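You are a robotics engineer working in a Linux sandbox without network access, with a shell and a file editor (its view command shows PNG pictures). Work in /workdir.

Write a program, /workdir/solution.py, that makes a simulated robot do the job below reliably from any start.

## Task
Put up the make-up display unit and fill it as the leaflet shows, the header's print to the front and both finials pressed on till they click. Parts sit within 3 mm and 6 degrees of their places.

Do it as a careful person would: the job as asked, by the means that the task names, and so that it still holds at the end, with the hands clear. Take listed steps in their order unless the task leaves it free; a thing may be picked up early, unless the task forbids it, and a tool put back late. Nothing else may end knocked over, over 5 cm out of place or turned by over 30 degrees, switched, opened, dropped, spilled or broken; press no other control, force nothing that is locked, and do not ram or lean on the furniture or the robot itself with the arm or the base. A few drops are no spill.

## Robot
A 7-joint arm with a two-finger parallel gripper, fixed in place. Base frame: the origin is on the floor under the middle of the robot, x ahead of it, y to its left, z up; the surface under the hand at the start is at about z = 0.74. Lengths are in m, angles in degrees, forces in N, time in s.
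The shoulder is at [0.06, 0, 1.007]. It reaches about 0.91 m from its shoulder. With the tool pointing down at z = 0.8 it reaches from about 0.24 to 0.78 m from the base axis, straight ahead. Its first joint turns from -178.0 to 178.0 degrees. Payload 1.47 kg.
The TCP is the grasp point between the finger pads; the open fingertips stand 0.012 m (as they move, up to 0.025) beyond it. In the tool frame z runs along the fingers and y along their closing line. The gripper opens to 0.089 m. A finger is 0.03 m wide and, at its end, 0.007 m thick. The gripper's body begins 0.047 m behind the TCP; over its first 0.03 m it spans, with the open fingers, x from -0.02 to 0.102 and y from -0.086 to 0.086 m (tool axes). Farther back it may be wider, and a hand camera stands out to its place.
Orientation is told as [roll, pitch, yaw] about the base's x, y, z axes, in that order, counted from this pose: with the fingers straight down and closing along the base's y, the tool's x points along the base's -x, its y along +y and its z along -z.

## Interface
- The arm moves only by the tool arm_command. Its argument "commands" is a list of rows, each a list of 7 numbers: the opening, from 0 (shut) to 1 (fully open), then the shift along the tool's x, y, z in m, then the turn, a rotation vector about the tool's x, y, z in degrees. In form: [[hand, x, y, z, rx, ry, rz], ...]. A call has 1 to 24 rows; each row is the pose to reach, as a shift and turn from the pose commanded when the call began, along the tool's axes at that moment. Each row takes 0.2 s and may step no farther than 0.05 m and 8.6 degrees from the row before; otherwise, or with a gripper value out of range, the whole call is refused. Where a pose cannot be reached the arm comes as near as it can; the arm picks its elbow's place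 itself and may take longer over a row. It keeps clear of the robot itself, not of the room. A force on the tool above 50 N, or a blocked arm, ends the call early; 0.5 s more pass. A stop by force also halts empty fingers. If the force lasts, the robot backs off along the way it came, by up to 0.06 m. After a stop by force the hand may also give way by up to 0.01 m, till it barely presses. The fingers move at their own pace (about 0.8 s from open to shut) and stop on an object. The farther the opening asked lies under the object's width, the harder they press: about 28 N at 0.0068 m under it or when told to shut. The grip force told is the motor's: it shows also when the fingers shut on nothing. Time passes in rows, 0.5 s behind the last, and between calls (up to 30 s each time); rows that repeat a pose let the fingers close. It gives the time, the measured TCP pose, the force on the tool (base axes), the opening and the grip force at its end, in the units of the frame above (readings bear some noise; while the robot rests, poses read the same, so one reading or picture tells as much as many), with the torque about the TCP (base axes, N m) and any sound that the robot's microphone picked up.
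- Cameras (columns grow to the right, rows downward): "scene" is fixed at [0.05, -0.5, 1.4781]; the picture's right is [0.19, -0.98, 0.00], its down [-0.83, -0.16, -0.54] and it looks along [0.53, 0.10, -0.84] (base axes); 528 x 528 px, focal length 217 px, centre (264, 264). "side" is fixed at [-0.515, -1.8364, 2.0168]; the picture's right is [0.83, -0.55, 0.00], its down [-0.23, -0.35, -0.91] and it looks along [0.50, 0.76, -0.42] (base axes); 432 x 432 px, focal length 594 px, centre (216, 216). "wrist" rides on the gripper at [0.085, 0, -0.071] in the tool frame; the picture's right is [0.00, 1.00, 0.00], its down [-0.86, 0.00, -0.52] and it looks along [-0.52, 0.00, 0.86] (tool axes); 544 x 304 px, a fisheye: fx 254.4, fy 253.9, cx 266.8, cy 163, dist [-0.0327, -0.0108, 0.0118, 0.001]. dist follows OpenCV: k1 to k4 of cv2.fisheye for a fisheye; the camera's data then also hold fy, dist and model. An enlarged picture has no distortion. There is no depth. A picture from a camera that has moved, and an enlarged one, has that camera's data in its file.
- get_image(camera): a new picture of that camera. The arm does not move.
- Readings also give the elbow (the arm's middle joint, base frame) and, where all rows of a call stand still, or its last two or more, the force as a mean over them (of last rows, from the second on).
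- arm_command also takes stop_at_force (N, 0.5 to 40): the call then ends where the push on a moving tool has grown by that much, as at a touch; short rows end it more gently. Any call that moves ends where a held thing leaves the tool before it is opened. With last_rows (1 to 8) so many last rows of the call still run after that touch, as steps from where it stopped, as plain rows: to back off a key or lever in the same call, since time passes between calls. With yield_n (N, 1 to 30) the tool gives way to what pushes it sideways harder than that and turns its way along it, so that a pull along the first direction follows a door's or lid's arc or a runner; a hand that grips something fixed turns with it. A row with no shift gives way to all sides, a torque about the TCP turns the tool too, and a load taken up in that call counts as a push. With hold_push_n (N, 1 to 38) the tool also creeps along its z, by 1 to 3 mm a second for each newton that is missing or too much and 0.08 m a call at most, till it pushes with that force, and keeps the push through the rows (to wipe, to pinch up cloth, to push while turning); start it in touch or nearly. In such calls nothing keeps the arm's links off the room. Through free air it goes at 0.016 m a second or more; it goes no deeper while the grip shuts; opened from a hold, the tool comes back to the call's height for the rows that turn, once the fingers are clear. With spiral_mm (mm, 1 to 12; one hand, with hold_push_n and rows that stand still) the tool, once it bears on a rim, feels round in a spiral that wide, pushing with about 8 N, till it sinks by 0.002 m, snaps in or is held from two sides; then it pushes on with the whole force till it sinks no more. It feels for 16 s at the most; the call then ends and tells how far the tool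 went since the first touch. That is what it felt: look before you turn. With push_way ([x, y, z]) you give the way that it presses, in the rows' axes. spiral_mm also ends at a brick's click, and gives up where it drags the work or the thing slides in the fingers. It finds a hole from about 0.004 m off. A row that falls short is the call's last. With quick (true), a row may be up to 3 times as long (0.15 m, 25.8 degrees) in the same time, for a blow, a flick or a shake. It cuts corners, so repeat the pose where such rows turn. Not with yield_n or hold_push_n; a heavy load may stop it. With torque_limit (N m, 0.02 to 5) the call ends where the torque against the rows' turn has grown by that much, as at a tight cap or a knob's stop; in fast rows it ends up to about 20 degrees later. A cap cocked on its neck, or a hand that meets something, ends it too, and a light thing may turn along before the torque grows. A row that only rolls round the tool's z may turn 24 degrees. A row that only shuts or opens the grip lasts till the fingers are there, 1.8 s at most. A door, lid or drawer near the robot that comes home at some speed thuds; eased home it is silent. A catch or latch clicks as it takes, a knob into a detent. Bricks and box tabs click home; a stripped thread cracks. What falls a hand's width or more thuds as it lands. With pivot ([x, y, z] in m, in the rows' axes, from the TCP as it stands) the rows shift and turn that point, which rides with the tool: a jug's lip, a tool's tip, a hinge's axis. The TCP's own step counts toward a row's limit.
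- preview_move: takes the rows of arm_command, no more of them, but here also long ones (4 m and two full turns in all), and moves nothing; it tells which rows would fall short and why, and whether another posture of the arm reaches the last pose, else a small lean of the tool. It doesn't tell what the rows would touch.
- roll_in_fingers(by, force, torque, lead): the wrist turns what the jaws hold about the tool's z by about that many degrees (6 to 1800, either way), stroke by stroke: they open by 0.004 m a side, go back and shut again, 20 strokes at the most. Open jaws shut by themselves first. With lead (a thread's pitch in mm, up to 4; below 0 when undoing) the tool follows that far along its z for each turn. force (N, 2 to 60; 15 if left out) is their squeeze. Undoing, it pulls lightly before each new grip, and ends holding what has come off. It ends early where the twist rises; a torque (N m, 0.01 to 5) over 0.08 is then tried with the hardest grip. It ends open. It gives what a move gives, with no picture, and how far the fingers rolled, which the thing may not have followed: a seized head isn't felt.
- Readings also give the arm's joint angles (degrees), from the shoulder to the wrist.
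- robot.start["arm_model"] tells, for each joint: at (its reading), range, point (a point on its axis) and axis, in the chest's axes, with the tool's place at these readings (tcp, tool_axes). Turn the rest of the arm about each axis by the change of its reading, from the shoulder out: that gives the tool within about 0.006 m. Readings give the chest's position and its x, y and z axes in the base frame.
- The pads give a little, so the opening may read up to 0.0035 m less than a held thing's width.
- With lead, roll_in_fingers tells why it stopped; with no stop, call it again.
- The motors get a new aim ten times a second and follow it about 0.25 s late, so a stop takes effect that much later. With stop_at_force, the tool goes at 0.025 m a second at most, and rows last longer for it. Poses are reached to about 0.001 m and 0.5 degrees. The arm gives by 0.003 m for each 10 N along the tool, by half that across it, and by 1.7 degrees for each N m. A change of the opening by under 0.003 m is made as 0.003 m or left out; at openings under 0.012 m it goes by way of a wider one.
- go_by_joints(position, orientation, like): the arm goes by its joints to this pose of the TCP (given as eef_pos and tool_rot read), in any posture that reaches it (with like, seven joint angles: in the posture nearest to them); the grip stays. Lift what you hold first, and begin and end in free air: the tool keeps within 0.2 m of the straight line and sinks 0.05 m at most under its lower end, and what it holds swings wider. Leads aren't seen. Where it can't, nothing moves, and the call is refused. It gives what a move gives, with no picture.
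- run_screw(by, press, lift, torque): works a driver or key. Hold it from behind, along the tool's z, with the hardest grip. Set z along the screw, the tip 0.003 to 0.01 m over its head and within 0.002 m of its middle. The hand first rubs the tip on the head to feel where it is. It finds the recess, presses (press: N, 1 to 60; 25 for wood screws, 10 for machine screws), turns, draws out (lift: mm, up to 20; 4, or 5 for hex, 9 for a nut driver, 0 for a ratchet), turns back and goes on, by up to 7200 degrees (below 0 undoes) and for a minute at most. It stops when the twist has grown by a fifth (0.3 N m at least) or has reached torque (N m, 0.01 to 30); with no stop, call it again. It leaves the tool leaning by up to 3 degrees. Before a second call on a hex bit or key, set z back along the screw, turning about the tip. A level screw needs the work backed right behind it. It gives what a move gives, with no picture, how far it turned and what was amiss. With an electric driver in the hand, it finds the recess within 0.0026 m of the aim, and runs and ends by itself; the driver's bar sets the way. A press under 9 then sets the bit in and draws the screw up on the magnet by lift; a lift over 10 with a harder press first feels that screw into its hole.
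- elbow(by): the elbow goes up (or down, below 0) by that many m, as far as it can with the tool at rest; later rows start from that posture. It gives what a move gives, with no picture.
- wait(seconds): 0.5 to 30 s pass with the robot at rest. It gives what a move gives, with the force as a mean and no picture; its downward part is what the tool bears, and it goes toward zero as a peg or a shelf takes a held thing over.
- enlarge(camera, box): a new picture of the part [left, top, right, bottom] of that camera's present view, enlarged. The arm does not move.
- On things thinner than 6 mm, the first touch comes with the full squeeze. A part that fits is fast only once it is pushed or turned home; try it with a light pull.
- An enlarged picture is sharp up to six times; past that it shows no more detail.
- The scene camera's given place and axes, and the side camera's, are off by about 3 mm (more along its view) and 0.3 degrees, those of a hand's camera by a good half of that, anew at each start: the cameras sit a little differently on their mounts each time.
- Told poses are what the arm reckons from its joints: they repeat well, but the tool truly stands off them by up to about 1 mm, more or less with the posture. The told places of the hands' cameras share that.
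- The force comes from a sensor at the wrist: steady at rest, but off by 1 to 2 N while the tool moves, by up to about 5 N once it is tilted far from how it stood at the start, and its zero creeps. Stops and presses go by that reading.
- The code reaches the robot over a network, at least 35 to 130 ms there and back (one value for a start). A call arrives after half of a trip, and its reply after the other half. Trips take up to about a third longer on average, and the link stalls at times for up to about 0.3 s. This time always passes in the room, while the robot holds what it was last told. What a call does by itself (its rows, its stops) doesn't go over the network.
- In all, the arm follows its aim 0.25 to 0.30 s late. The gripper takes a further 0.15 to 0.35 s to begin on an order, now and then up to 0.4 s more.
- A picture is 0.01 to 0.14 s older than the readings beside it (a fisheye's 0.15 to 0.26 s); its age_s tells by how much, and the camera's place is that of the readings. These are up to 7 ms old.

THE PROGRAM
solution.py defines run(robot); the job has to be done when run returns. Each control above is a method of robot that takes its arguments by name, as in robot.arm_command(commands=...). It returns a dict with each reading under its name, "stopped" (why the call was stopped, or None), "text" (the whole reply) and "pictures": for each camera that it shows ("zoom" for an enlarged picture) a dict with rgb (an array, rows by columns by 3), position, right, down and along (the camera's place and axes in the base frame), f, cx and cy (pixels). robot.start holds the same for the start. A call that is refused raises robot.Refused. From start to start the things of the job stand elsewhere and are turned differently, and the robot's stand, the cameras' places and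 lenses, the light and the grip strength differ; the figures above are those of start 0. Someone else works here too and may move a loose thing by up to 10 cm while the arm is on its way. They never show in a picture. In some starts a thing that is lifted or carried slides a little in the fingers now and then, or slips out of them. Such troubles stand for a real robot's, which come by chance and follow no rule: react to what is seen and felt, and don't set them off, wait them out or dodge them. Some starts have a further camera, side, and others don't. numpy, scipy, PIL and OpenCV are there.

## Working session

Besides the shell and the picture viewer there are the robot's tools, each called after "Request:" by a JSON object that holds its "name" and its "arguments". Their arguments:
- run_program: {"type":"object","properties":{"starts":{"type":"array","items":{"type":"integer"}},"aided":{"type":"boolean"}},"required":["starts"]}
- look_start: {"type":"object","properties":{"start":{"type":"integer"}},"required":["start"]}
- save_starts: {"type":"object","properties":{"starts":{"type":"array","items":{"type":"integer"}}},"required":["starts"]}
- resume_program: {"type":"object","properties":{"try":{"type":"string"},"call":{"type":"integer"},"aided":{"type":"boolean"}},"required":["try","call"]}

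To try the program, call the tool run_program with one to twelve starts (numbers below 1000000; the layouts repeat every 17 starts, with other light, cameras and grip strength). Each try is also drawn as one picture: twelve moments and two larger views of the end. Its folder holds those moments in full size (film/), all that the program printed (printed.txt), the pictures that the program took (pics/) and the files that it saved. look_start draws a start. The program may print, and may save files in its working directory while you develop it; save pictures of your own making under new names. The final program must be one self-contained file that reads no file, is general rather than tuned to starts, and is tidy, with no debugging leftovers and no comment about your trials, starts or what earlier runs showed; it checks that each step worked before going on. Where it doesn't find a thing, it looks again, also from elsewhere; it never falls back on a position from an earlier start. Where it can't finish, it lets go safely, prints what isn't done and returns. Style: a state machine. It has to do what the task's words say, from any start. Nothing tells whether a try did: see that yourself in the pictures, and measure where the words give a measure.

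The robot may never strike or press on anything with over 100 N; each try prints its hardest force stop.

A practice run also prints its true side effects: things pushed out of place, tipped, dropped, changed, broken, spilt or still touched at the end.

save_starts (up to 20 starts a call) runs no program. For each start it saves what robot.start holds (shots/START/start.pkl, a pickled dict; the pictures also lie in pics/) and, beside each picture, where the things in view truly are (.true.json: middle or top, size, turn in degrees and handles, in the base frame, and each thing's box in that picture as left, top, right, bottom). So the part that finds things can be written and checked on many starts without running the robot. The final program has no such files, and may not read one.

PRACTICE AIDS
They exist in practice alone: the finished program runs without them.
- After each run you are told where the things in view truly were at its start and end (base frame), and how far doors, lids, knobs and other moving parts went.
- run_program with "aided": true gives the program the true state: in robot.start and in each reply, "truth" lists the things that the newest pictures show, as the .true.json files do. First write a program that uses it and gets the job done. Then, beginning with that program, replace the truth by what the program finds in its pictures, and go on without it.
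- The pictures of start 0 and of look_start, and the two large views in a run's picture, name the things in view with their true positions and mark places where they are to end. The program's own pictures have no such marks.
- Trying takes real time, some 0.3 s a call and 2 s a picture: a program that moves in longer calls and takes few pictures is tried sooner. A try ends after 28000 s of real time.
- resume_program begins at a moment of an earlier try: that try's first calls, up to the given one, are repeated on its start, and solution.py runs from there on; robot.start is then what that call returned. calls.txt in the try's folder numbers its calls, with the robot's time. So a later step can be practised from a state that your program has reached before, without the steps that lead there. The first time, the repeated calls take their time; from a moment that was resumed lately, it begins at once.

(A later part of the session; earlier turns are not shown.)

View /workdir/v/a.png

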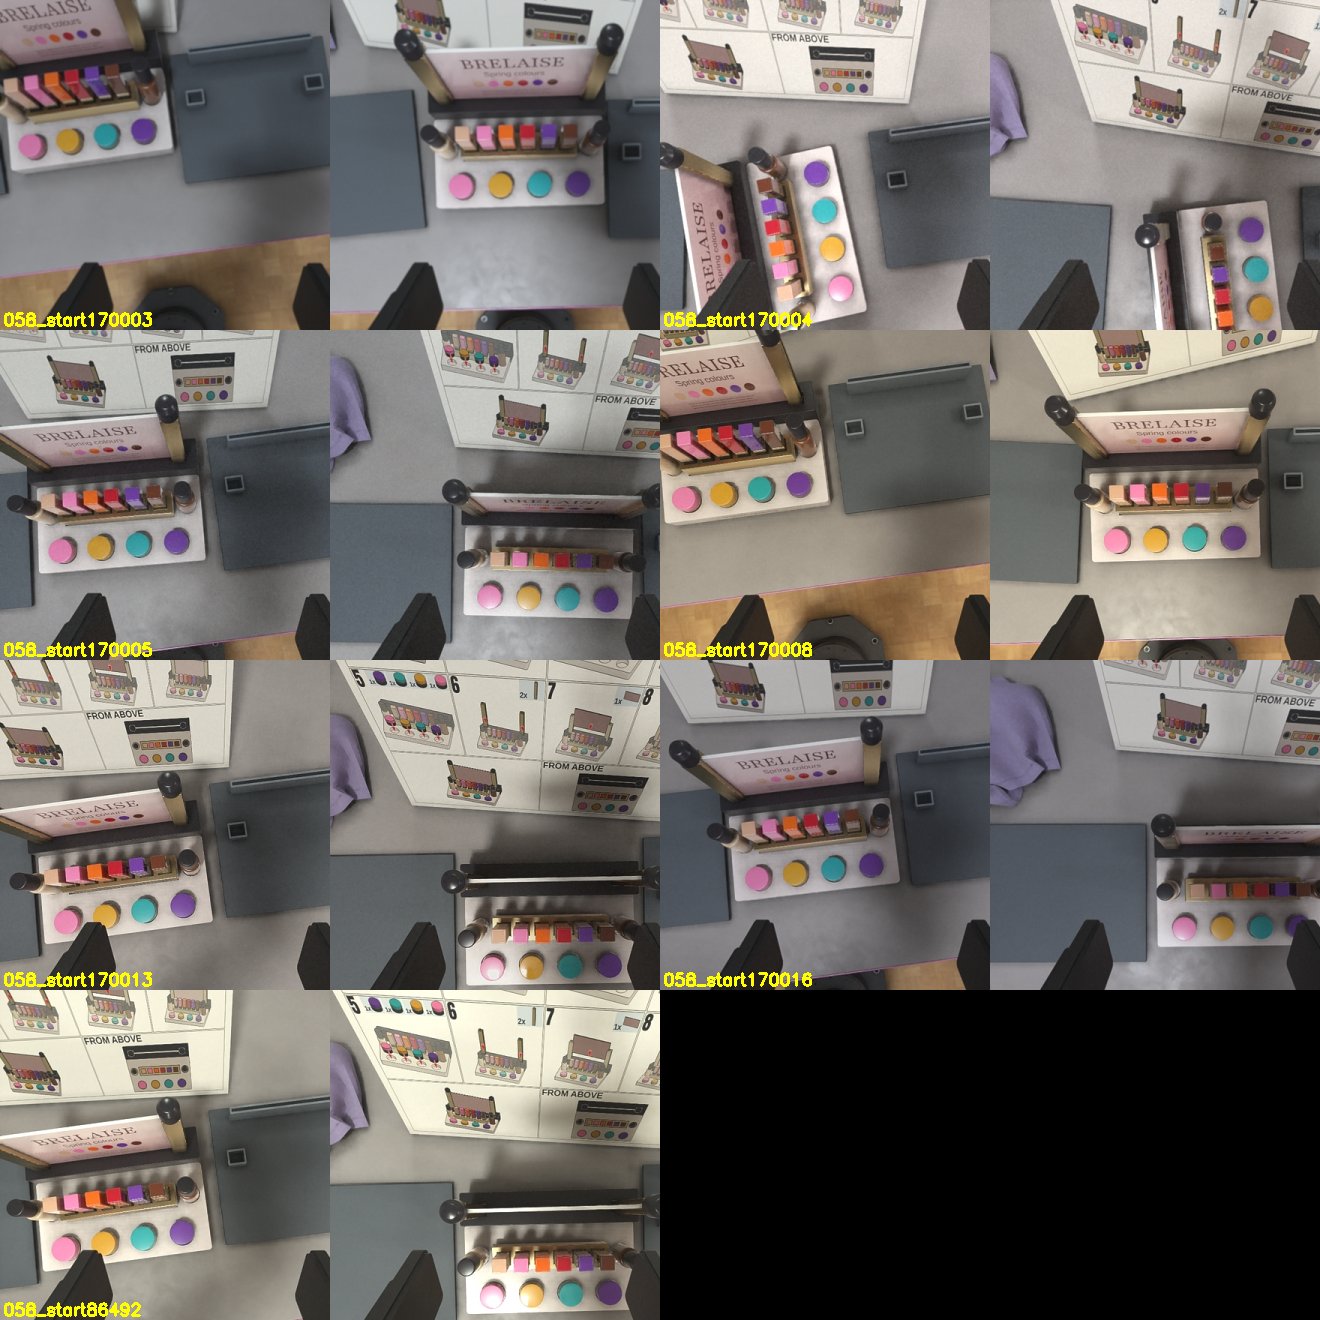

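Request:
{"name": "run_program", "arguments": {"starts": [340000,340001,340002,340006,340007,340009]}}

```text
start 340000: the program ran to its end; ended at 706 s after 483 calls; force stops 0; side effects: none; picture: runs/059_start340000/film.png
truly, at the start (base frame, m): tester unit base middle [0.548, -0.119, 0.763], turned -90.0 degrees; lipstick rail middle [0.617, 0.318, 0.764], turned 66.0 degrees; beige tester lipstick middle [0.444, 0.26, 0.785], turned 124.0 degrees; pink tester lipstick middle [0.585, 0.185, 0.785], turned 177.0 degrees; orange tester lipstick middle [0.518, 0.307, 0.785], turned -139.0 degrees; red tester lipstick middle [0.539, 0.21, 0.785], turned -128.0 degrees; purple tester lipstick middle [0.462, 0.144, 0.785], turned 50.0 degrees; brown tester lipstick middle [0.592, 0.112, 0.785], turned 152.0 degrees; pink shadow pot middle [0.425, -0.375, 0.757], turned 96.0 degrees; gold shadow pot middle [0.483, -0.292, 0.76], turned 172.0 degrees; teal shadow pot middle [0.396, -0.493, 0.752], turned -161.0 degrees; purple shadow pot middle [0.487, -0.38, 0.76], turned -89.0 degrees; light foundation bottle middle [0.613, -0.452, 0.792], turned 150.0 degrees; dark foundation bottle middle [0.54, -0.398, 0.792], turned 50.0 degrees; grooved post middle [0.576, -0.313, 0.818], turned -89.0 degrees; grooved post middle [0.578, -0.513, 0.818], turned -89.0 degrees
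truly, at the end (base frame, m): tester unit base middle [0.543, -0.118, 0.763], turned -90.0 degrees; lipstick rail middle [0.539, -0.119, 0.769], turned -90.0 degrees; beige tester lipstick middle [0.54, -0.049, 0.798], turned 90.0 degrees; pink tester lipstick middle [0.54, -0.077, 0.798], turned 90.0 degrees; orange tester lipstick middle [0.54, -0.105, 0.798], turned 90.0 degrees; red tester lipstick middle [0.54, -0.133, 0.798], turned 90.0 degrees; purple tester lipstick middle [0.539, -0.161, 0.798], turned -90.0 degrees; brown tester lipstick middle [0.539, -0.189, 0.798], turned 90.0 degrees; pink shadow pot middle [0.48, -0.028, 0.766], turned 97.0 degrees; gold shadow pot middle [0.478, -0.088, 0.766], turned -139.0 degrees; teal shadow pot middle [0.479, -0.148, 0.766], turned 107.0 degrees; purple shadow pot middle [0.478, -0.209, 0.766], turned -49.0 degrees; light foundation bottle middle [0.539, -0.008, 0.797], turned 148.0 degrees; dark foundation bottle middle [0.538, -0.228, 0.797], turned 7.0 degrees; grooved post middle [0.611, -0.013, 0.823], turned -90.0 degrees; grooved post middle [0.611, -0.223, 0.823], turned -90.0 degrees
The display unit is up and filled.

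start 340001: the program ran to its end; ended at 718 s after 518 calls; force stops 0; side effects: none; picture: runs/059_start340001/film.png
truly, at the start (base frame, m): tester unit base middle [0.582, -0.07, 0.763], turned -90.0 degrees; lipstick rail middle [0.484, 0.293, 0.764], turned -15.0 degrees; beige tester lipstick middle [0.646, 0.115, 0.785], turned 52.0 degrees; pink tester lipstick middle [0.705, 0.271, 0.785], turned 42.0 degrees; orange tester lipstick middle [0.655, 0.163, 0.785], turned -27.0 degrees; red tester lipstick middle [0.692, 0.221, 0.785], turned 93.0 degrees; purple tester lipstick middle [0.662, 0.351, 0.785], turned 13.0 degrees; brown tester lipstick middle [0.493, 0.183, 0.785], turned -49.0 degrees; pink shadow pot middle [0.523, -0.355, 0.76], turned -166.0 degrees; gold shadow pot middle [0.552, -0.26, 0.76], turned 36.0 degrees; teal shadow pot middle [0.458, -0.468, 0.758], turned 176.0 degrees; purple shadow pot middle [0.64, -0.321, 0.76], turned -88.0 degrees; light foundation bottle middle [0.419, -0.272, 0.754], turned -90.0 degrees; dark foundation bottle middle [0.438, -0.377, 0.784], turned 92.0 degrees; grooved post middle [0.607, -0.26, 0.818], turned -90.0 degrees; grooved post middle [0.607, -0.46, 0.818], turned -90.0 degrees
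truly, at the end (base frame, m): tester unit base middle [0.582, -0.07, 0.763], turned -90.0 degrees; lipstick rail middle [0.578, -0.071, 0.769], turned -90.0 degrees; beige tester lipstick middle [0.579, 0.0, 0.798], turned 0.0 degrees; pink tester lipstick middle [0.579, -0.029, 0.798], turned 180.0 degrees; orange tester lipstick middle [0.579, -0.057, 0.798], turned 179.0 degrees; red tester lipstick middle [0.578, -0.085, 0.798], turned 90.0 degrees; purple tester lipstick middle [0.578, -0.113, 0.798], turned 91.0 degrees; brown tester lipstick middle [0.578, -0.141, 0.798], turned 180.0 degrees; pink shadow pot middle [0.519, 0.02, 0.766], turned -138.0 degrees; gold shadow pot middle [0.518, -0.04, 0.766], turned 35.0 degrees; teal shadow pot middle [0.519, -0.1, 0.766], turned 173.0 degrees; purple shadow pot middle [0.519, -0.16, 0.766], turned 65.0 degrees; light foundation bottle middle [0.579, 0.041, 0.797], turned 11.0 degrees; dark foundation bottle middle [0.579, -0.18, 0.797], turned 66.0 degrees; grooved post middle [0.65, 0.035, 0.823], turned -90.0 degrees; grooved post middle [0.65, -0.176, 0.823], turned -90.0 degrees
The display unit is up and filled.

start 340002: the program ran to its end; ended at 699 s after 503 calls; force stops 0; side effects: none; picture: runs/059_start340002/film.png
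truly, at the start (base frame, m): tester unit base middle [0.532, -0.12, 0.763], turned -90.0 degrees; lipstick rail middle [0.407, 0.247, 0.763], turned -127.0 degrees; beige tester lipstick middle [0.695, 0.143, 0.749], turned -66.0 degrees; pink tester lipstick middle [0.532, 0.221, 0.785], turned -18.0 degrees; orange tester lipstick middle [0.649, 0.319, 0.785], turned -164.0 degrees; red tester lipstick middle [0.52, 0.303, 0.785], turned -177.0 degrees; purple tester lipstick middle [0.574, 0.287, 0.785], turned 45.0 degrees; brown tester lipstick middle [0.503, 0.269, 0.785], turned -25.0 degrees; pink shadow pot middle [0.387, -0.333, 0.752], turned -24.0 degrees; gold shadow pot middle [0.456, -0.309, 0.76], turned 111.0 degrees; teal shadow pot middle [0.49, -0.52, 0.76], turned -87.0 degrees; purple shadow pot middle [0.483, -0.385, 0.76], turned -87.0 degrees; light foundation bottle middle [0.58, -0.391, 0.792], turned 77.0 degrees; dark foundation bottle middle [0.473, -0.445, 0.792], turned -59.0 degrees; grooved post middle [0.569, -0.314, 0.818], turned -87.0 degrees; grooved post middle [0.579, -0.514, 0.818], turned -87.0 degrees
truly, at the end (base frame, m): tester unit base middle [0.532, -0.12, 0.763], turned -90.0 degrees; lipstick rail middle [0.528, -0.121, 0.769], turned 90.0 degrees; beige tester lipstick middle [0.528, -0.051, 0.798], turned -89.0 degrees; pink tester lipstick middle [0.528, -0.078, 0.798], turned 0.0 degrees; orange tester lipstick middle [0.528, -0.107, 0.798], turned 90.0 degrees; red tester lipstick middle [0.528, -0.135, 0.798], turned 0.0 degrees; purple tester lipstick middle [0.528, -0.163, 0.798], turned -90.0 degrees; brown tester lipstick middle [0.528, -0.19, 0.798], turned 179.0 degrees; pink shadow pot middle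 [0.468, -0.03, 0.766], turned 24.0 degrees; gold shadow pot middle [0.467, -0.091, 0.766], turned 134.0 degrees; teal shadow pot middle [0.468, -0.151, 0.766], turned 174.0 degrees; purple shadow pot middle [0.468, -0.21, 0.766], turned -45.0 degrees; light foundation bottle middle [0.528, -0.01, 0.797], turned 35.0 degrees; dark foundation bottle middle [0.528, -0.23, 0.797], turned -87.0 degrees; grooved post middle [0.6, -0.015, 0.823], turned -90.0 degrees; grooved post middle [0.6, -0.225, 0.823], turned -89.0 degrees
The display unit is up and filled.

start 340006: the program ran to its end; ended at 699 s after 500 calls; force stops 0; side effects: none; picture: runs/059_start340006/film.png
truly, at the start (base frame, m): tester unit base middle [0.602, -0.102, 0.763], turned -2.0 degrees; lipstick rail middle [0.492, 0.154, 0.764], turned -8.0 degrees; beige tester lipstick middle [0.57, 0.313, 0.785], turned 162.0 degrees; pink tester lipstick middle [0.693, 0.13, 0.785], turned -121.0 degrees; orange tester lipstick middle [0.71, 0.248, 0.777], turned 149.0 degrees; red tester lipstick middle [0.61, 0.276, 0.785], turned 90.0 degrees; purple tester lipstick middle [0.705, 0.035, 0.749], turned 97.0 degrees; brown tester lipstick middle [0.562, 0.262, 0.785], turned 54.0 degrees; pink shadow pot middle [0.533, -0.457, 0.76], turned -84.0 degrees; gold shadow pot middle [0.5, -0.306, 0.76], turned 95.0 degrees; teal shadow pot middle [0.478, -0.503, 0.758], turned -176.0 degrees; purple shadow pot middle [0.47, -0.436, 0.758], turned 88.0 degrees; light foundation bottle middle [0.64, -0.377, 0.792], turned -117.0 degrees; dark foundation bottle middle [0.574, -0.515, 0.792], turned 77.0 degrees; grooved post middle [0.608, -0.314, 0.818], turned -84.0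 degrees; grooved post middle [0.629, -0.513, 0.818], turned -84.0 degrees
truly, at the end (base frame, m): tester unit base middle [0.602, -0.102, 0.763], turned -2.0 degrees; lipstick rail middle [0.602, -0.106, 0.769], turned -2.0 degrees; beige tester lipstick middle [0.533, -0.104, 0.798], turned 89.0 degrees; pink tester lipstick middle [0.561, -0.105, 0.798], turned -92.0 degrees; orange tester lipstick middle [0.588, -0.107, 0.798], turned -1.0 degrees; red tester lipstick middle [0.616, -0.107, 0.798], turned -2.0 degrees; purple tester lipstick middle [0.645, -0.108, 0.798], turned 88.0 degrees; brown tester lipstick middle [0.672, -0.108, 0.798], turned -1.0 degrees; pink shadow pot middle [0.51, -0.163, 0.766], turned -102.0 degrees; gold shadow pot middle [0.57, -0.165, 0.766], turned 50.0 degrees; teal shadow pot middle [0.63, -0.166, 0.766], turned 102.0 degrees; purple shadow pot middle [0.691, -0.168, 0.766], turned 21.0 degrees; light foundation bottle middle [0.492, -0.102, 0.797], turned -109.0 degrees; dark foundation bottle middle [0.712, -0.108, 0.797], turned 116.0 degrees; grooved post middle [0.499, -0.03, 0.823], turned -2.0 degrees; grooved post middle [0.709, -0.037, 0.823], turned 178.0 degrees
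The display unit is up and filled.

start 340007: the program ran to its end; ended at 781 s after 555 calls; force stops 0; side effects: none; picture: runs/059_start340007/film.png
truly, at the start (base frame, m): tester unit base middle [0.582, 0.03, 0.763], turned -90.0 degrees; lipstick rail middle [0.522, 0.35, 0.764], turned -92.0 degrees; beige tester lipstick middle [0.645, 0.469, 0.777], turned -180.0 degrees; pink tester lipstick middle [0.435, 0.378, 0.749], turned -25.0 degrees; orange tester lipstick middle [0.696, 0.438, 0.785], turned -139.0 degrees; red tester lipstick middle [0.455, 0.292, 0.777], turned -89.0 degrees; purple tester lipstick middle [0.566, 0.217, 0.785], turned -86.0 degrees; brown tester lipstick middle [0.637, 0.376, 0.785], turned 16.0 degrees; pink shadow pot middle [0.479, -0.247, 0.76], turned -176.0 degrees; gold shadow pot middle [0.457, -0.146, 0.758], turned 39.0 degrees; teal shadow pot middle [0.517, -0.362, 0.76], turned -90.0 degrees; purple shadow pot middle [0.608, -0.221, 0.76], turned -110.0 degrees; light foundation bottle middle [0.548, -0.28, 0.792], turned -116.0 degrees; dark foundation bottle middle [0.412, -0.311, 0.754], turned -90.0 degrees; grooved post middle [0.607, -0.16, 0.818], turned -90.0 degrees; grooved post middle [0.607, -0.36, 0.818], turned -90.0 degrees
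truly, at the end (base frame, m): tester unit base middle [0.582, 0.03, 0.763], turned -90.0 degrees; lipstick rail middle [0.578, 0.03, 0.769], turned -90.0 degrees; beige tester lipstick middle [0.578, 0.101, 0.798], turned -180.0 degrees; pink tester lipstick middle [0.578, 0.073, 0.798], turned -180.0 degrees; orange tester lipstick middle [0.579, 0.045, 0.798], turned -180.0 degrees; red tester lipstick middle [0.579, 0.016, 0.798], turned -180.0 degrees; purple tester lipstick middle [0.579, -0.011, 0.798], turned 0.0 degrees; brown tester lipstick middle [0.579, -0.04, 0.798], turned -90.0 degrees; pink shadow pot middle [0.519, 0.12, 0.766], turned -153.0 degrees; gold shadow pot middle [0.518, 0.061, 0.766], turned 174.0 degrees; teal shadow pot middle [0.519, 0.0, 0.766], turned -57.0 degrees; purple shadow pot middle [0.517, -0.06, 0.766], turned -109.0 degrees; light foundation bottle middle [0.578, 0.141, 0.797], turned -6.0 degrees; dark foundation bottle middle [0.579, -0.081, 0.797], turned -159.0 degrees; grooved post middle [0.65, 0.135, 0.823], turned -90.0 degrees; grooved post middle [0.65, -0.075, 0.823], turned -90.0 degrees
grasp: the fingers didn't close on the purple pot
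The display unit is up and filled.

start 340009: the program ran to its end; ended at 903 s after 638 calls; force stops 0; side effects: none; picture: runs/059_start340009/film.png
truly, at the start (base frame, m): tester unit base middle [0.532, 0.03, 0.763], turned -90.0 degrees; lipstick rail middle [0.379, 0.296, 0.756], turned 86.0 degrees; beige tester lipstick middle [0.529, 0.378, 0.785], turned -43.0 degrees; pink tester lipstick middle [0.587, 0.322, 0.785], turned 141.0 degrees; orange tester lipstick middle [0.594, 0.507, 0.749], turned -5.0 degrees; red tester lipstick middle [0.583, 0.221, 0.785], turned -148.0 degrees; purple tester lipstick middle [0.576, 0.38, 0.785], turned 112.0 degrees; brown tester lipstick middle [0.661, 0.319, 0.777], turned 102.0 degrees; pink shadow pot middle [0.409, -0.347, 0.757], turned -161.0 degrees; gold shadow pot middle [0.463, -0.167, 0.76], turned -87.0 degrees; teal shadow pot middle [0.589, -0.241, 0.76], turned 147.0 degrees; purple shadow pot middle [0.493, -0.218, 0.76], turned -93.0 degrees; light foundation bottle middle [0.554, -0.311, 0.792], turned 103.0 degrees; dark foundation bottle middle [0.477, -0.312, 0.792], turned -162.0 degrees; grooved post middle [0.553, -0.165, 0.818], turned -87.0 degrees; grooved post middle [0.563, -0.365, 0.818], turned -87.0 degrees
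truly, at the end (base frame, m): tester unit base middle [0.532, 0.03, 0.763], turned -90.0 degrees; lipstick rail middle [0.529, 0.03, 0.769], turned 90.0 degrees; beige tester lipstick middle [0.529, 0.099, 0.798], turned -90.0 degrees; pink tester lipstick middle [0.529, 0.071, 0.798], turned 91.0 degrees; orange tester lipstick middle [0.529, 0.044, 0.798], turned -180.0 degrees; red tester lipstick middle [0.529, 0.015, 0.798], turned 180.0 degrees; purple tester lipstick middle [0.529, -0.012, 0.798], turned 180.0 degrees; brown tester lipstick middle [0.529, -0.04, 0.798], turned 180.0 degrees; pink shadow pot middle [0.469, 0.12, 0.766], turned -167.0 degrees; gold shadow pot middle [0.468, 0.06, 0.766], turned -41.0 degrees; teal shadow pot middle [0.469, 0.0, 0.766], turned -38.0 degrees; purple shadow pot middle [0.469, -0.061, 0.766], turned -98.0 degrees; light foundation bottle middle [0.527, 0.14, 0.797], turned 175.0 degrees; dark foundation bottle middle [0.527, -0.08, 0.797], turned 155.0 degrees; grooved post middle [0.6, -0.075, 0.823], turned -90.0 degrees; grooved post middle [0.6, 0.134, 0.823], turned -90.0 degrees
carry: the arm didn't get where it should (stopped in row 5: the held thing left the tool; the commanded pose is now the measured one)
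The display unit is up and filled.
```

Request:
{"name": "run_program", "arguments": {"starts": [510010,510011,510012,510014,510015]}}

```text
start 510010: the program ran to its end; ended at 676 s after 470 calls; force stops 0; side effects: none; picture: runs/060_start510010/film.png
truly, at the start (base frame, m): tester unit base middle [0.578, -0.018, 0.763], turned -91.0 degrees; lipstick rail middle [0.476, 0.389, 0.764], turned 70.0 degrees; beige tester lipstick middle [0.477, 0.198, 0.785], turned -158.0 degrees; pink tester lipstick middle [0.647, 0.226, 0.785], turned 10.0 degrees; orange tester lipstick middle [0.562, 0.302, 0.785], turned 144.0 degrees; red tester lipstick middle [0.616, 0.368, 0.785], turned 119.0 degrees; purple tester lipstick middle [0.637, 0.161, 0.785], turned 51.0 degrees; brown tester lipstick middle [0.578, 0.442, 0.777], turned 115.0 degrees; pink shadow pot middle [0.571, -0.371, 0.76], turned 87.0 degrees; gold shadow pot middle [0.533, -0.199, 0.76], turned -12.0 degrees; teal shadow pot middle [0.5, -0.405, 0.76], turned -113.0 degrees; purple shadow pot middle [0.442, -0.329, 0.752], turned 106.0 degrees; light foundation bottle middle [0.664, -0.342, 0.792], turned 60.0 degrees; dark foundation bottle middle [0.607, -0.285, 0.792], turned -12.0 degrees; grooved post middle [0.636, -0.218, 0.818], turned -94.0 degrees; grooved post middle [0.624, -0.418, 0.818], turned -94.0 degrees
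truly, at the end (base frame, m): tester unit base middle [0.578, -0.018, 0.763], turned -91.0 degrees; lipstick rail middle [0.575, -0.019, 0.769], turned -91.0 degrees; beige tester lipstick middle [0.576, 0.051, 0.798], turned 179.0 degrees; pink tester lipstick middle [0.576, 0.023, 0.798], turned 179.0 degrees; orange tester lipstick middle [0.575, -0.006, 0.798], turned -1.0 degrees; red tester lipstick middle [0.574, -0.033, 0.798], turned -91.0 degrees; purple tester lipstick middle [0.574, -0.062, 0.798], turned -91.0 degrees; brown tester lipstick middle [0.574, -0.089, 0.798], turned 89.0 degrees; pink shadow pot middle [0.516, 0.073, 0.766], turned 87.0 degrees; gold shadow pot middle [0.515, 0.013, 0.766], turned 45.0 degrees; teal shadow pot middle [0.513, -0.047, 0.766], turned -75.0 degrees; purple shadow pot middle [0.512, -0.107, 0.766], turned 151.0 degrees; light foundation bottle middle [0.576, 0.092, 0.797], turned 175.0 degrees; dark foundation bottle middle [0.572, -0.129, 0.797], turned -23.0 degrees; grooved post middle [0.648, 0.085, 0.823], turned -91.0 degrees; grooved post middle [0.644, -0.125, 0.823], turned -91.0 degrees
The display unit is up and filled.

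start 510011: the program ran to its end; ended at 760 s after 520 calls; force stops 0; side effects: none; picture: runs/060_start510011/film.png
truly, at the start (base frame, m): tester unit base middle [0.489, -0.071, 0.763], turned -88.0 degrees; lipstick rail middle [0.378, 0.278, 0.764], turned -96.0 degrees; beige tester lipstick middle [0.431, 0.185, 0.785], turned 70.0 degrees; pink tester lipstick middle [0.61, 0.369, 0.777], turned 99.0 degrees; orange tester lipstick middle [0.551, 0.226, 0.785], turned 91.0 degrees; red tester lipstick middle [0.469, 0.41, 0.749], turned 74.0 degrees; purple tester lipstick middle [0.653, 0.208, 0.749], turned -74.0 degrees; brown tester lipstick middle [0.596, 0.262, 0.785], turned -62.0 degrees; pink shadow pot middle [0.384, -0.454, 0.76], turned 75.0 degrees; gold shadow pot middle [0.418, -0.242, 0.76], turned -179.0 degrees; teal shadow pot middle [0.336, -0.375, 0.752], turned 53.0 degrees; purple shadow pot middle [0.485, -0.397, 0.76], turned -2.0 degrees; light foundation bottle middle [0.314, -0.293, 0.754], turned -90.0 degrees; dark foundation bottle middle [0.478, -0.318, 0.792], turned -74.0 degrees; grooved post middle [0.507, -0.26, 0.818], turned -90.0 degrees; grooved post middle [0.507, -0.46, 0.818], turned -90.0 degrees
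truly, at the end (base frame, m): tester unit base middle [0.489, -0.071, 0.763], turned -88.0 degrees; lipstick rail middle [0.486, -0.071, 0.769], turned 92.0 degrees; beige tester lipstick middle [0.483, -0.002, 0.798], turned 3.0 degrees; pink tester lipstick middle [0.485, -0.03, 0.798], turned -87.0 degrees; orange tester lipstick middle [0.485, -0.058, 0.798], turned -88.0 degrees; red tester lipstick middle [0.487, -0.086, 0.798], turned 2.0 degrees; purple tester lipstick middle [0.488, -0.114, 0.798], turned 93.0 degrees; brown tester lipstick middle [0.489, -0.141, 0.798], turned -88.0 degrees; pink shadow pot middle [0.423, 0.017, 0.766], turned 138.0 degrees; gold shadow pot middle [0.425, -0.044, 0.766], turned -122.0 degrees; teal shadow pot middle [0.427, -0.104, 0.766], turned -47.0 degrees; purple shadow pot middle [0.429, -0.164, 0.766], turned 47.0 degrees; light foundation bottle middle [0.482, 0.039, 0.797], turned 35.0 degrees; dark foundation bottle middle [0.49, -0.181, 0.797], turned -69.0 degrees; grooved post middle [0.516, -0.16, 0.775], turned -178.0 degrees; grooved post middle [0.554, 0.036, 0.823], turned -88.0 degrees
set_down: the purple lipstick didn't meet the ground where it should
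carry: the arm didn't get where it should (stopped in row 4: the held thing left the tool; the commanded pose is now the measured one)
Not in place: right post, header, left finial, right finial

start 510012: the program ran to its end; ended at 676 s after 482 calls; force stops 0; side effects: none; picture: runs/060_start510012/film.png
truly, at the start (base frame, m): tester unit base middle [0.482, -0.12, 0.763], turned -90.0 degrees; lipstick rail middle [0.359, 0.286, 0.764], turned 125.0 degrees; beige tester lipstick middle [0.391, 0.125, 0.785], turned 139.0 degrees; pink tester lipstick middle [0.549, 0.201, 0.785], turned -117.0 degrees; orange tester lipstick middle [0.551, 0.158, 0.785], turned -82.0 degrees; red tester lipstick middle [0.45, 0.212, 0.785], turned 124.0 degrees; purple tester lipstick middle [0.566, 0.288, 0.785], turned 138.0 degrees; brown tester lipstick middle [0.413, 0.172, 0.785], turned -63.0 degrees; pink shadow pot middle [0.38, -0.432, 0.76], turned -25.0 degrees; gold shadow pot middle [0.425, -0.309, 0.76], turned -93.0 degrees; teal shadow pot middle [0.477, -0.448, 0.76], turned -153.0 degrees; purple shadow pot middle [0.44, -0.518, 0.76], turned -106.0 degrees; light foundation bottle middle [0.315, -0.325, 0.754], turned 87.0 degrees; dark foundation bottle middle [0.527, -0.393, 0.792], turned -33.0 degrees; grooved post middle [0.515, -0.315, 0.818], turned -93.0 degrees; grooved post middle [0.505, -0.515, 0.818], turned -93.0 degrees
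truly, at the end (base frame, m): tester unit base middle [0.482, -0.12, 0.763], turned -90.0 degrees; lipstick rail middle [0.478, -0.121, 0.769], turned -90.0 degrees; beige tester lipstick middle [0.478, -0.051, 0.798], turned 90.0 degrees; pink tester lipstick middle [0.478, -0.079, 0.798], turned 90.0 degrees; orange tester lipstick middle [0.478, -0.107, 0.798], turned 179.0 degrees; red tester lipstick middle [0.478, -0.135, 0.798], turned 0.0 degrees; purple tester lipstick middle [0.478, -0.163, 0.798], turned 1.0 degrees; brown tester lipstick middle [0.478, -0.191, 0.798], turned 180.0 degrees; pink shadow pot middle [0.418, -0.03, 0.766], turned 26.0 degrees; gold shadow pot middle [0.419, -0.091, 0.766], turned -55.0 degrees; teal shadow pot middle [0.418, -0.15, 0.766], turned 153.0 degrees; purple shadow pot middle [0.418, -0.211, 0.766], turned -135.0 degrees; light foundation bottle middle [0.478, -0.009, 0.797], turned -1.0 degrees; dark foundation bottle middle [0.478, -0.23, 0.797], turned -69.0 degrees; grooved post middle [0.55, -0.015, 0.823], turned -90.0 degrees; grooved post middle [0.55, -0.225, 0.823], turned -90.0 degrees
The display unit is up and filled.

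start 510014: the program ran to its end; ended at 718 s after 492 calls; force stops 0; side effects: none; picture: runs/060_start510014/film.png
truly, at the start (base frame, m): tester unit base middle [0.532, -0.12, 0.763], turned -90.0 degrees; lipstick rail middle [0.562, 0.312, 0.764], turned -48.0 degrees; beige tester lipstick middle [0.696, 0.057, 0.749], turned 21.0 degrees; pink tester lipstick middle [0.533, 0.163, 0.785], turned 115.0 degrees; orange tester lipstick middle [0.569, 0.117, 0.785], turned 134.0 degrees; red tester lipstick middle [0.658, 0.121, 0.785], turned -128.0 degrees; purple tester lipstick middle [0.476, 0.134, 0.785], turned -50.0 degrees; brown tester lipstick middle [0.661, 0.196, 0.785], turned 34.0 degrees; pink shadow pot middle [0.403, -0.324, 0.757], turned -22.0 degrees; gold shadow pot middle [0.463, -0.529, 0.76], turned 90.0 degrees; teal shadow pot middle [0.391, -0.506, 0.752], turned 109.0 degrees; purple shadow pot middle [0.498, -0.362, 0.76], turned 175.0 degrees; light foundation bottle middle [0.465, -0.435, 0.792], turned 28.0 degrees; dark foundation bottle middle [0.401, -0.381, 0.784], turned -136.0 degrees; grooved post middle [0.557, -0.31, 0.818], turned -90.0 degrees; grooved post middle [0.557, -0.51, 0.818], turned -90.0 degrees
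truly, at the end (base frame, m): tester unit base middle [0.532, -0.12, 0.763], turned -90.0 degrees; lipstick rail middle [0.527, -0.119, 0.769], turned -90.0 degrees; beige tester lipstick middle [0.528, -0.049, 0.798], turned -89.0 degrees; pink tester lipstick middle [0.528, -0.077, 0.798], turned 90.0 degrees; orange tester lipstick middle [0.528, -0.105, 0.798], turned 0.0 degrees; red tester lipstick middle [0.528, -0.133, 0.798], turned 90.0 degrees; purple tester lipstick middle [0.528, -0.162, 0.798], turned 180.0 degrees; brown tester lipstick middle [0.528, -0.189, 0.798], turned -90.0 degrees; pink shadow pot middle [0.468, -0.031, 0.766], turned 102.0 degrees; gold shadow pot middle [0.469, -0.09, 0.766], turned 136.0 degrees; teal shadow pot middle [0.469, -0.15, 0.766], turned 7.0 degrees; purple shadow pot middle [0.468, -0.209, 0.766], turned 169.0 degrees; light foundation bottle middle [0.528, -0.009, 0.797], turned 7.0 degrees; dark foundation bottle middle [0.528, -0.23, 0.797], turned -159.0 degrees; grooved post middle [0.6, -0.015, 0.823], turned -90.0 degrees; grooved post middle [0.6, -0.225, 0.823], turned -90.0 degrees
The display unit is up and filled.

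start 510015: the program ran to its end; ended at 706 s after 506 calls; force stops 0; side effects: none; picture: runs/060_start510015/film.png
truly, at the start (base frame, m): tester unit base middle [0.482, -0.02, 0.763], turned -90.0 degrees; lipstick rail middle [0.355, 0.318, 0.762], turned 66.0 degrees; beige tester lipstick middle [0.466, 0.265, 0.785], turned 155.0 degrees; pink tester lipstick middle [0.594, 0.194, 0.785], turned -82.0 degrees; orange tester lipstick middle [0.586, 0.279, 0.785], turned -166.0 degrees; red tester lipstick middle [0.52, 0.165, 0.785], turned 48.0 degrees; purple tester lipstick middle [0.534, 0.208, 0.785], turned -82.0 degrees; brown tester lipstick middle [0.526, 0.325, 0.785], turned 125.0 degrees; pink shadow pot middle [0.357, -0.373, 0.758], turned -170.0 degrees; gold shadow pot middle [0.437, -0.196, 0.76], turned 158.0 degrees; teal shadow pot middle [0.339, -0.226, 0.752], turned 29.0 degrees; purple shadow pot middle [0.527, -0.293, 0.76], turned 87.0 degrees; light foundation bottle middle [0.442, -0.316, 0.792], turned 38.0 degrees; dark foundation bottle middle [0.319, -0.311, 0.754], turned -91.0 degrees; grooved post middle [0.507, -0.21, 0.818], turned -90.0 degrees; grooved post middle [0.507, -0.41, 0.818], turned -90.0 degrees
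truly, at the end (base frame, m): tester unit base middle [0.482, -0.02, 0.763], turned -90.0 degrees; lipstick rail middle [0.479, -0.021, 0.769], turned -90.0 degrees; beige tester lipstick middle [0.479, 0.049, 0.798], turned 90.0 degrees; pink tester lipstick middle [0.479, 0.021, 0.798], turned 90.0 degrees; orange tester lipstick middle [0.479, -0.007, 0.798], turned 90.0 degrees; red tester lipstick middle [0.479, -0.035, 0.798], turned 0.0 degrees; purple tester lipstick middle [0.479, -0.063, 0.798], turned -180.0 degrees; brown tester lipstick middle [0.479, -0.091, 0.798], turned 0.0 degrees; pink shadow pot middle [0.418, 0.069, 0.766], turned 10.0 degrees; gold shadow pot middle [0.419, 0.01, 0.766], turned 135.0 degrees; teal shadow pot middle [0.419, -0.05, 0.766], turned 52.0 degrees; purple shadow pot middle [0.418, -0.111, 0.766], turned 104.0 degrees; light foundation bottle middle [0.478, 0.09, 0.797], turned 153.0 degrees; dark foundation bottle middle [0.478, -0.129, 0.797], turned 172.0 degrees; grooved post middle [0.55, 0.084, 0.823], turned -90.0 degrees; grooved post middle [0.55, -0.125, 0.823], turned -90.0 degrees
The display unit is up and filled.
```

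```bash
cd /workdir && cat runs/060_start510011/printed.txt; cat dev/callpics.py; tail -130 runs/060_start510011/calls.txt | head -80; ls runs/060_start510011
```

```text
set_down: the purple lipstick didn't meet the ground where it should
carry: the arm didn't get where it should (stopped in row 4: the held thing left the tool; the commanded pose is now the measured one)
Not in place: right post, header, left finial, right finial
"""callpics.py RUN: maps picture calls to their files"""
import sys,glob,os,json,numpy as np
def table(run):
    r='/workdir/runs/'+run
    calls=[(int(l.split()[0]),float(l.split()[1]),l.split()[3]) for l in open(r+'/calls.txt') if l.split()[3] in('get_image','enlarge')]
    fs=sorted([f for f in glob.glob(r+'/pics/*.png') if not os.path.basename(f).startswith('000_')],key=lambda f:int(os.path.basename(f).split('_')[0]))
    return calls,fs
if __name__=='__main__':
    c,f=table(sys.argv[1]); print(len(c),len(f)); print(f[:5]); print(json.load(open(f[-1][:-4]+'.json')))
391 586.2 s get_image
392 586.4 s enlarge
393 587.9 s arm_command
394 588.0 s enlarge
395 589.1 s arm_command
396 590.7 s arm_command
397 592.0 s arm_command
398 593.4 s arm_command
399 594.3 s arm_command
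400 595.3 s elbow
401 599.0 s arm_command
402 599.1 s get_image
403 599.2 s enlarge
404 600.2 s arm_command
405 603.0 s arm_command
406 603.1 s enlarge
407 606.3 s arm_command
408 607.5 s arm_command
409 609.2 s arm_command
410 609.2 s enlarge
411 611.2 s arm_command
412 614.9 s arm_command
413 614.9 s get_image
414 615.1 s enlarge
415 616.5 s arm_command
416 618.3 s arm_command
417 620.4 s arm_command
418 621.8 s arm_command
419 623.1 s arm_command
420 625.8 s arm_command
421 625.9 s get_image
422 626.0 s enlarge
423 627.0 s arm_command
424 629.4 s arm_command
425 629.5 s enlarge
426 632.6 s arm_command
427 633.8 s arm_command
428 635.5 s arm_command
429 635.6 s enlarge
430 637.6 s arm_command
431 639.5 s arm_command
432 639.5 s get_image
433 639.7 s enlarge
434 640.6 s arm_command
435 643.5 s arm_command
436 644.7 s arm_command
437 646.2 s arm_command
438 647.1 s arm_command
439 648.5 s arm_command
440 649.4 s arm_command
441 651.5 s arm_command
442 651.6 s get_image
443 651.7 s enlarge
444 653.4 s go_by_joints
445 653.5 s get_image
446 653.5 s enlarge
447 655.2 s go_by_joints
448 655.2 s get_image
449 655.4 s enlarge
450 657.8 s go_by_joints
451 657.9 s get_image
452 658.0 s enlarge
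453 659.9 s go_by_joints
454 660.0 s get_image
455 660.1 s enlarge
456 661.6 s go_by_joints
457 661.7 s get_image
458 661.8 s enlarge
459 663.1 s go_by_joints
460 663.2 s get_image
461 663.3 s enlarge
462 664.7 s go_by_joints
463 664.8 s get_image
464 664.9 s enlarge
465 667.0 s go_by_joints
466 667.0 s get_image
467 667.1 s enlarge
468 668.8 s go_by_joints
469 668.9 s get_image
470 669.0 s enlarge
calls.txt
film
film.png
pics
printed.txt
solution.py
```

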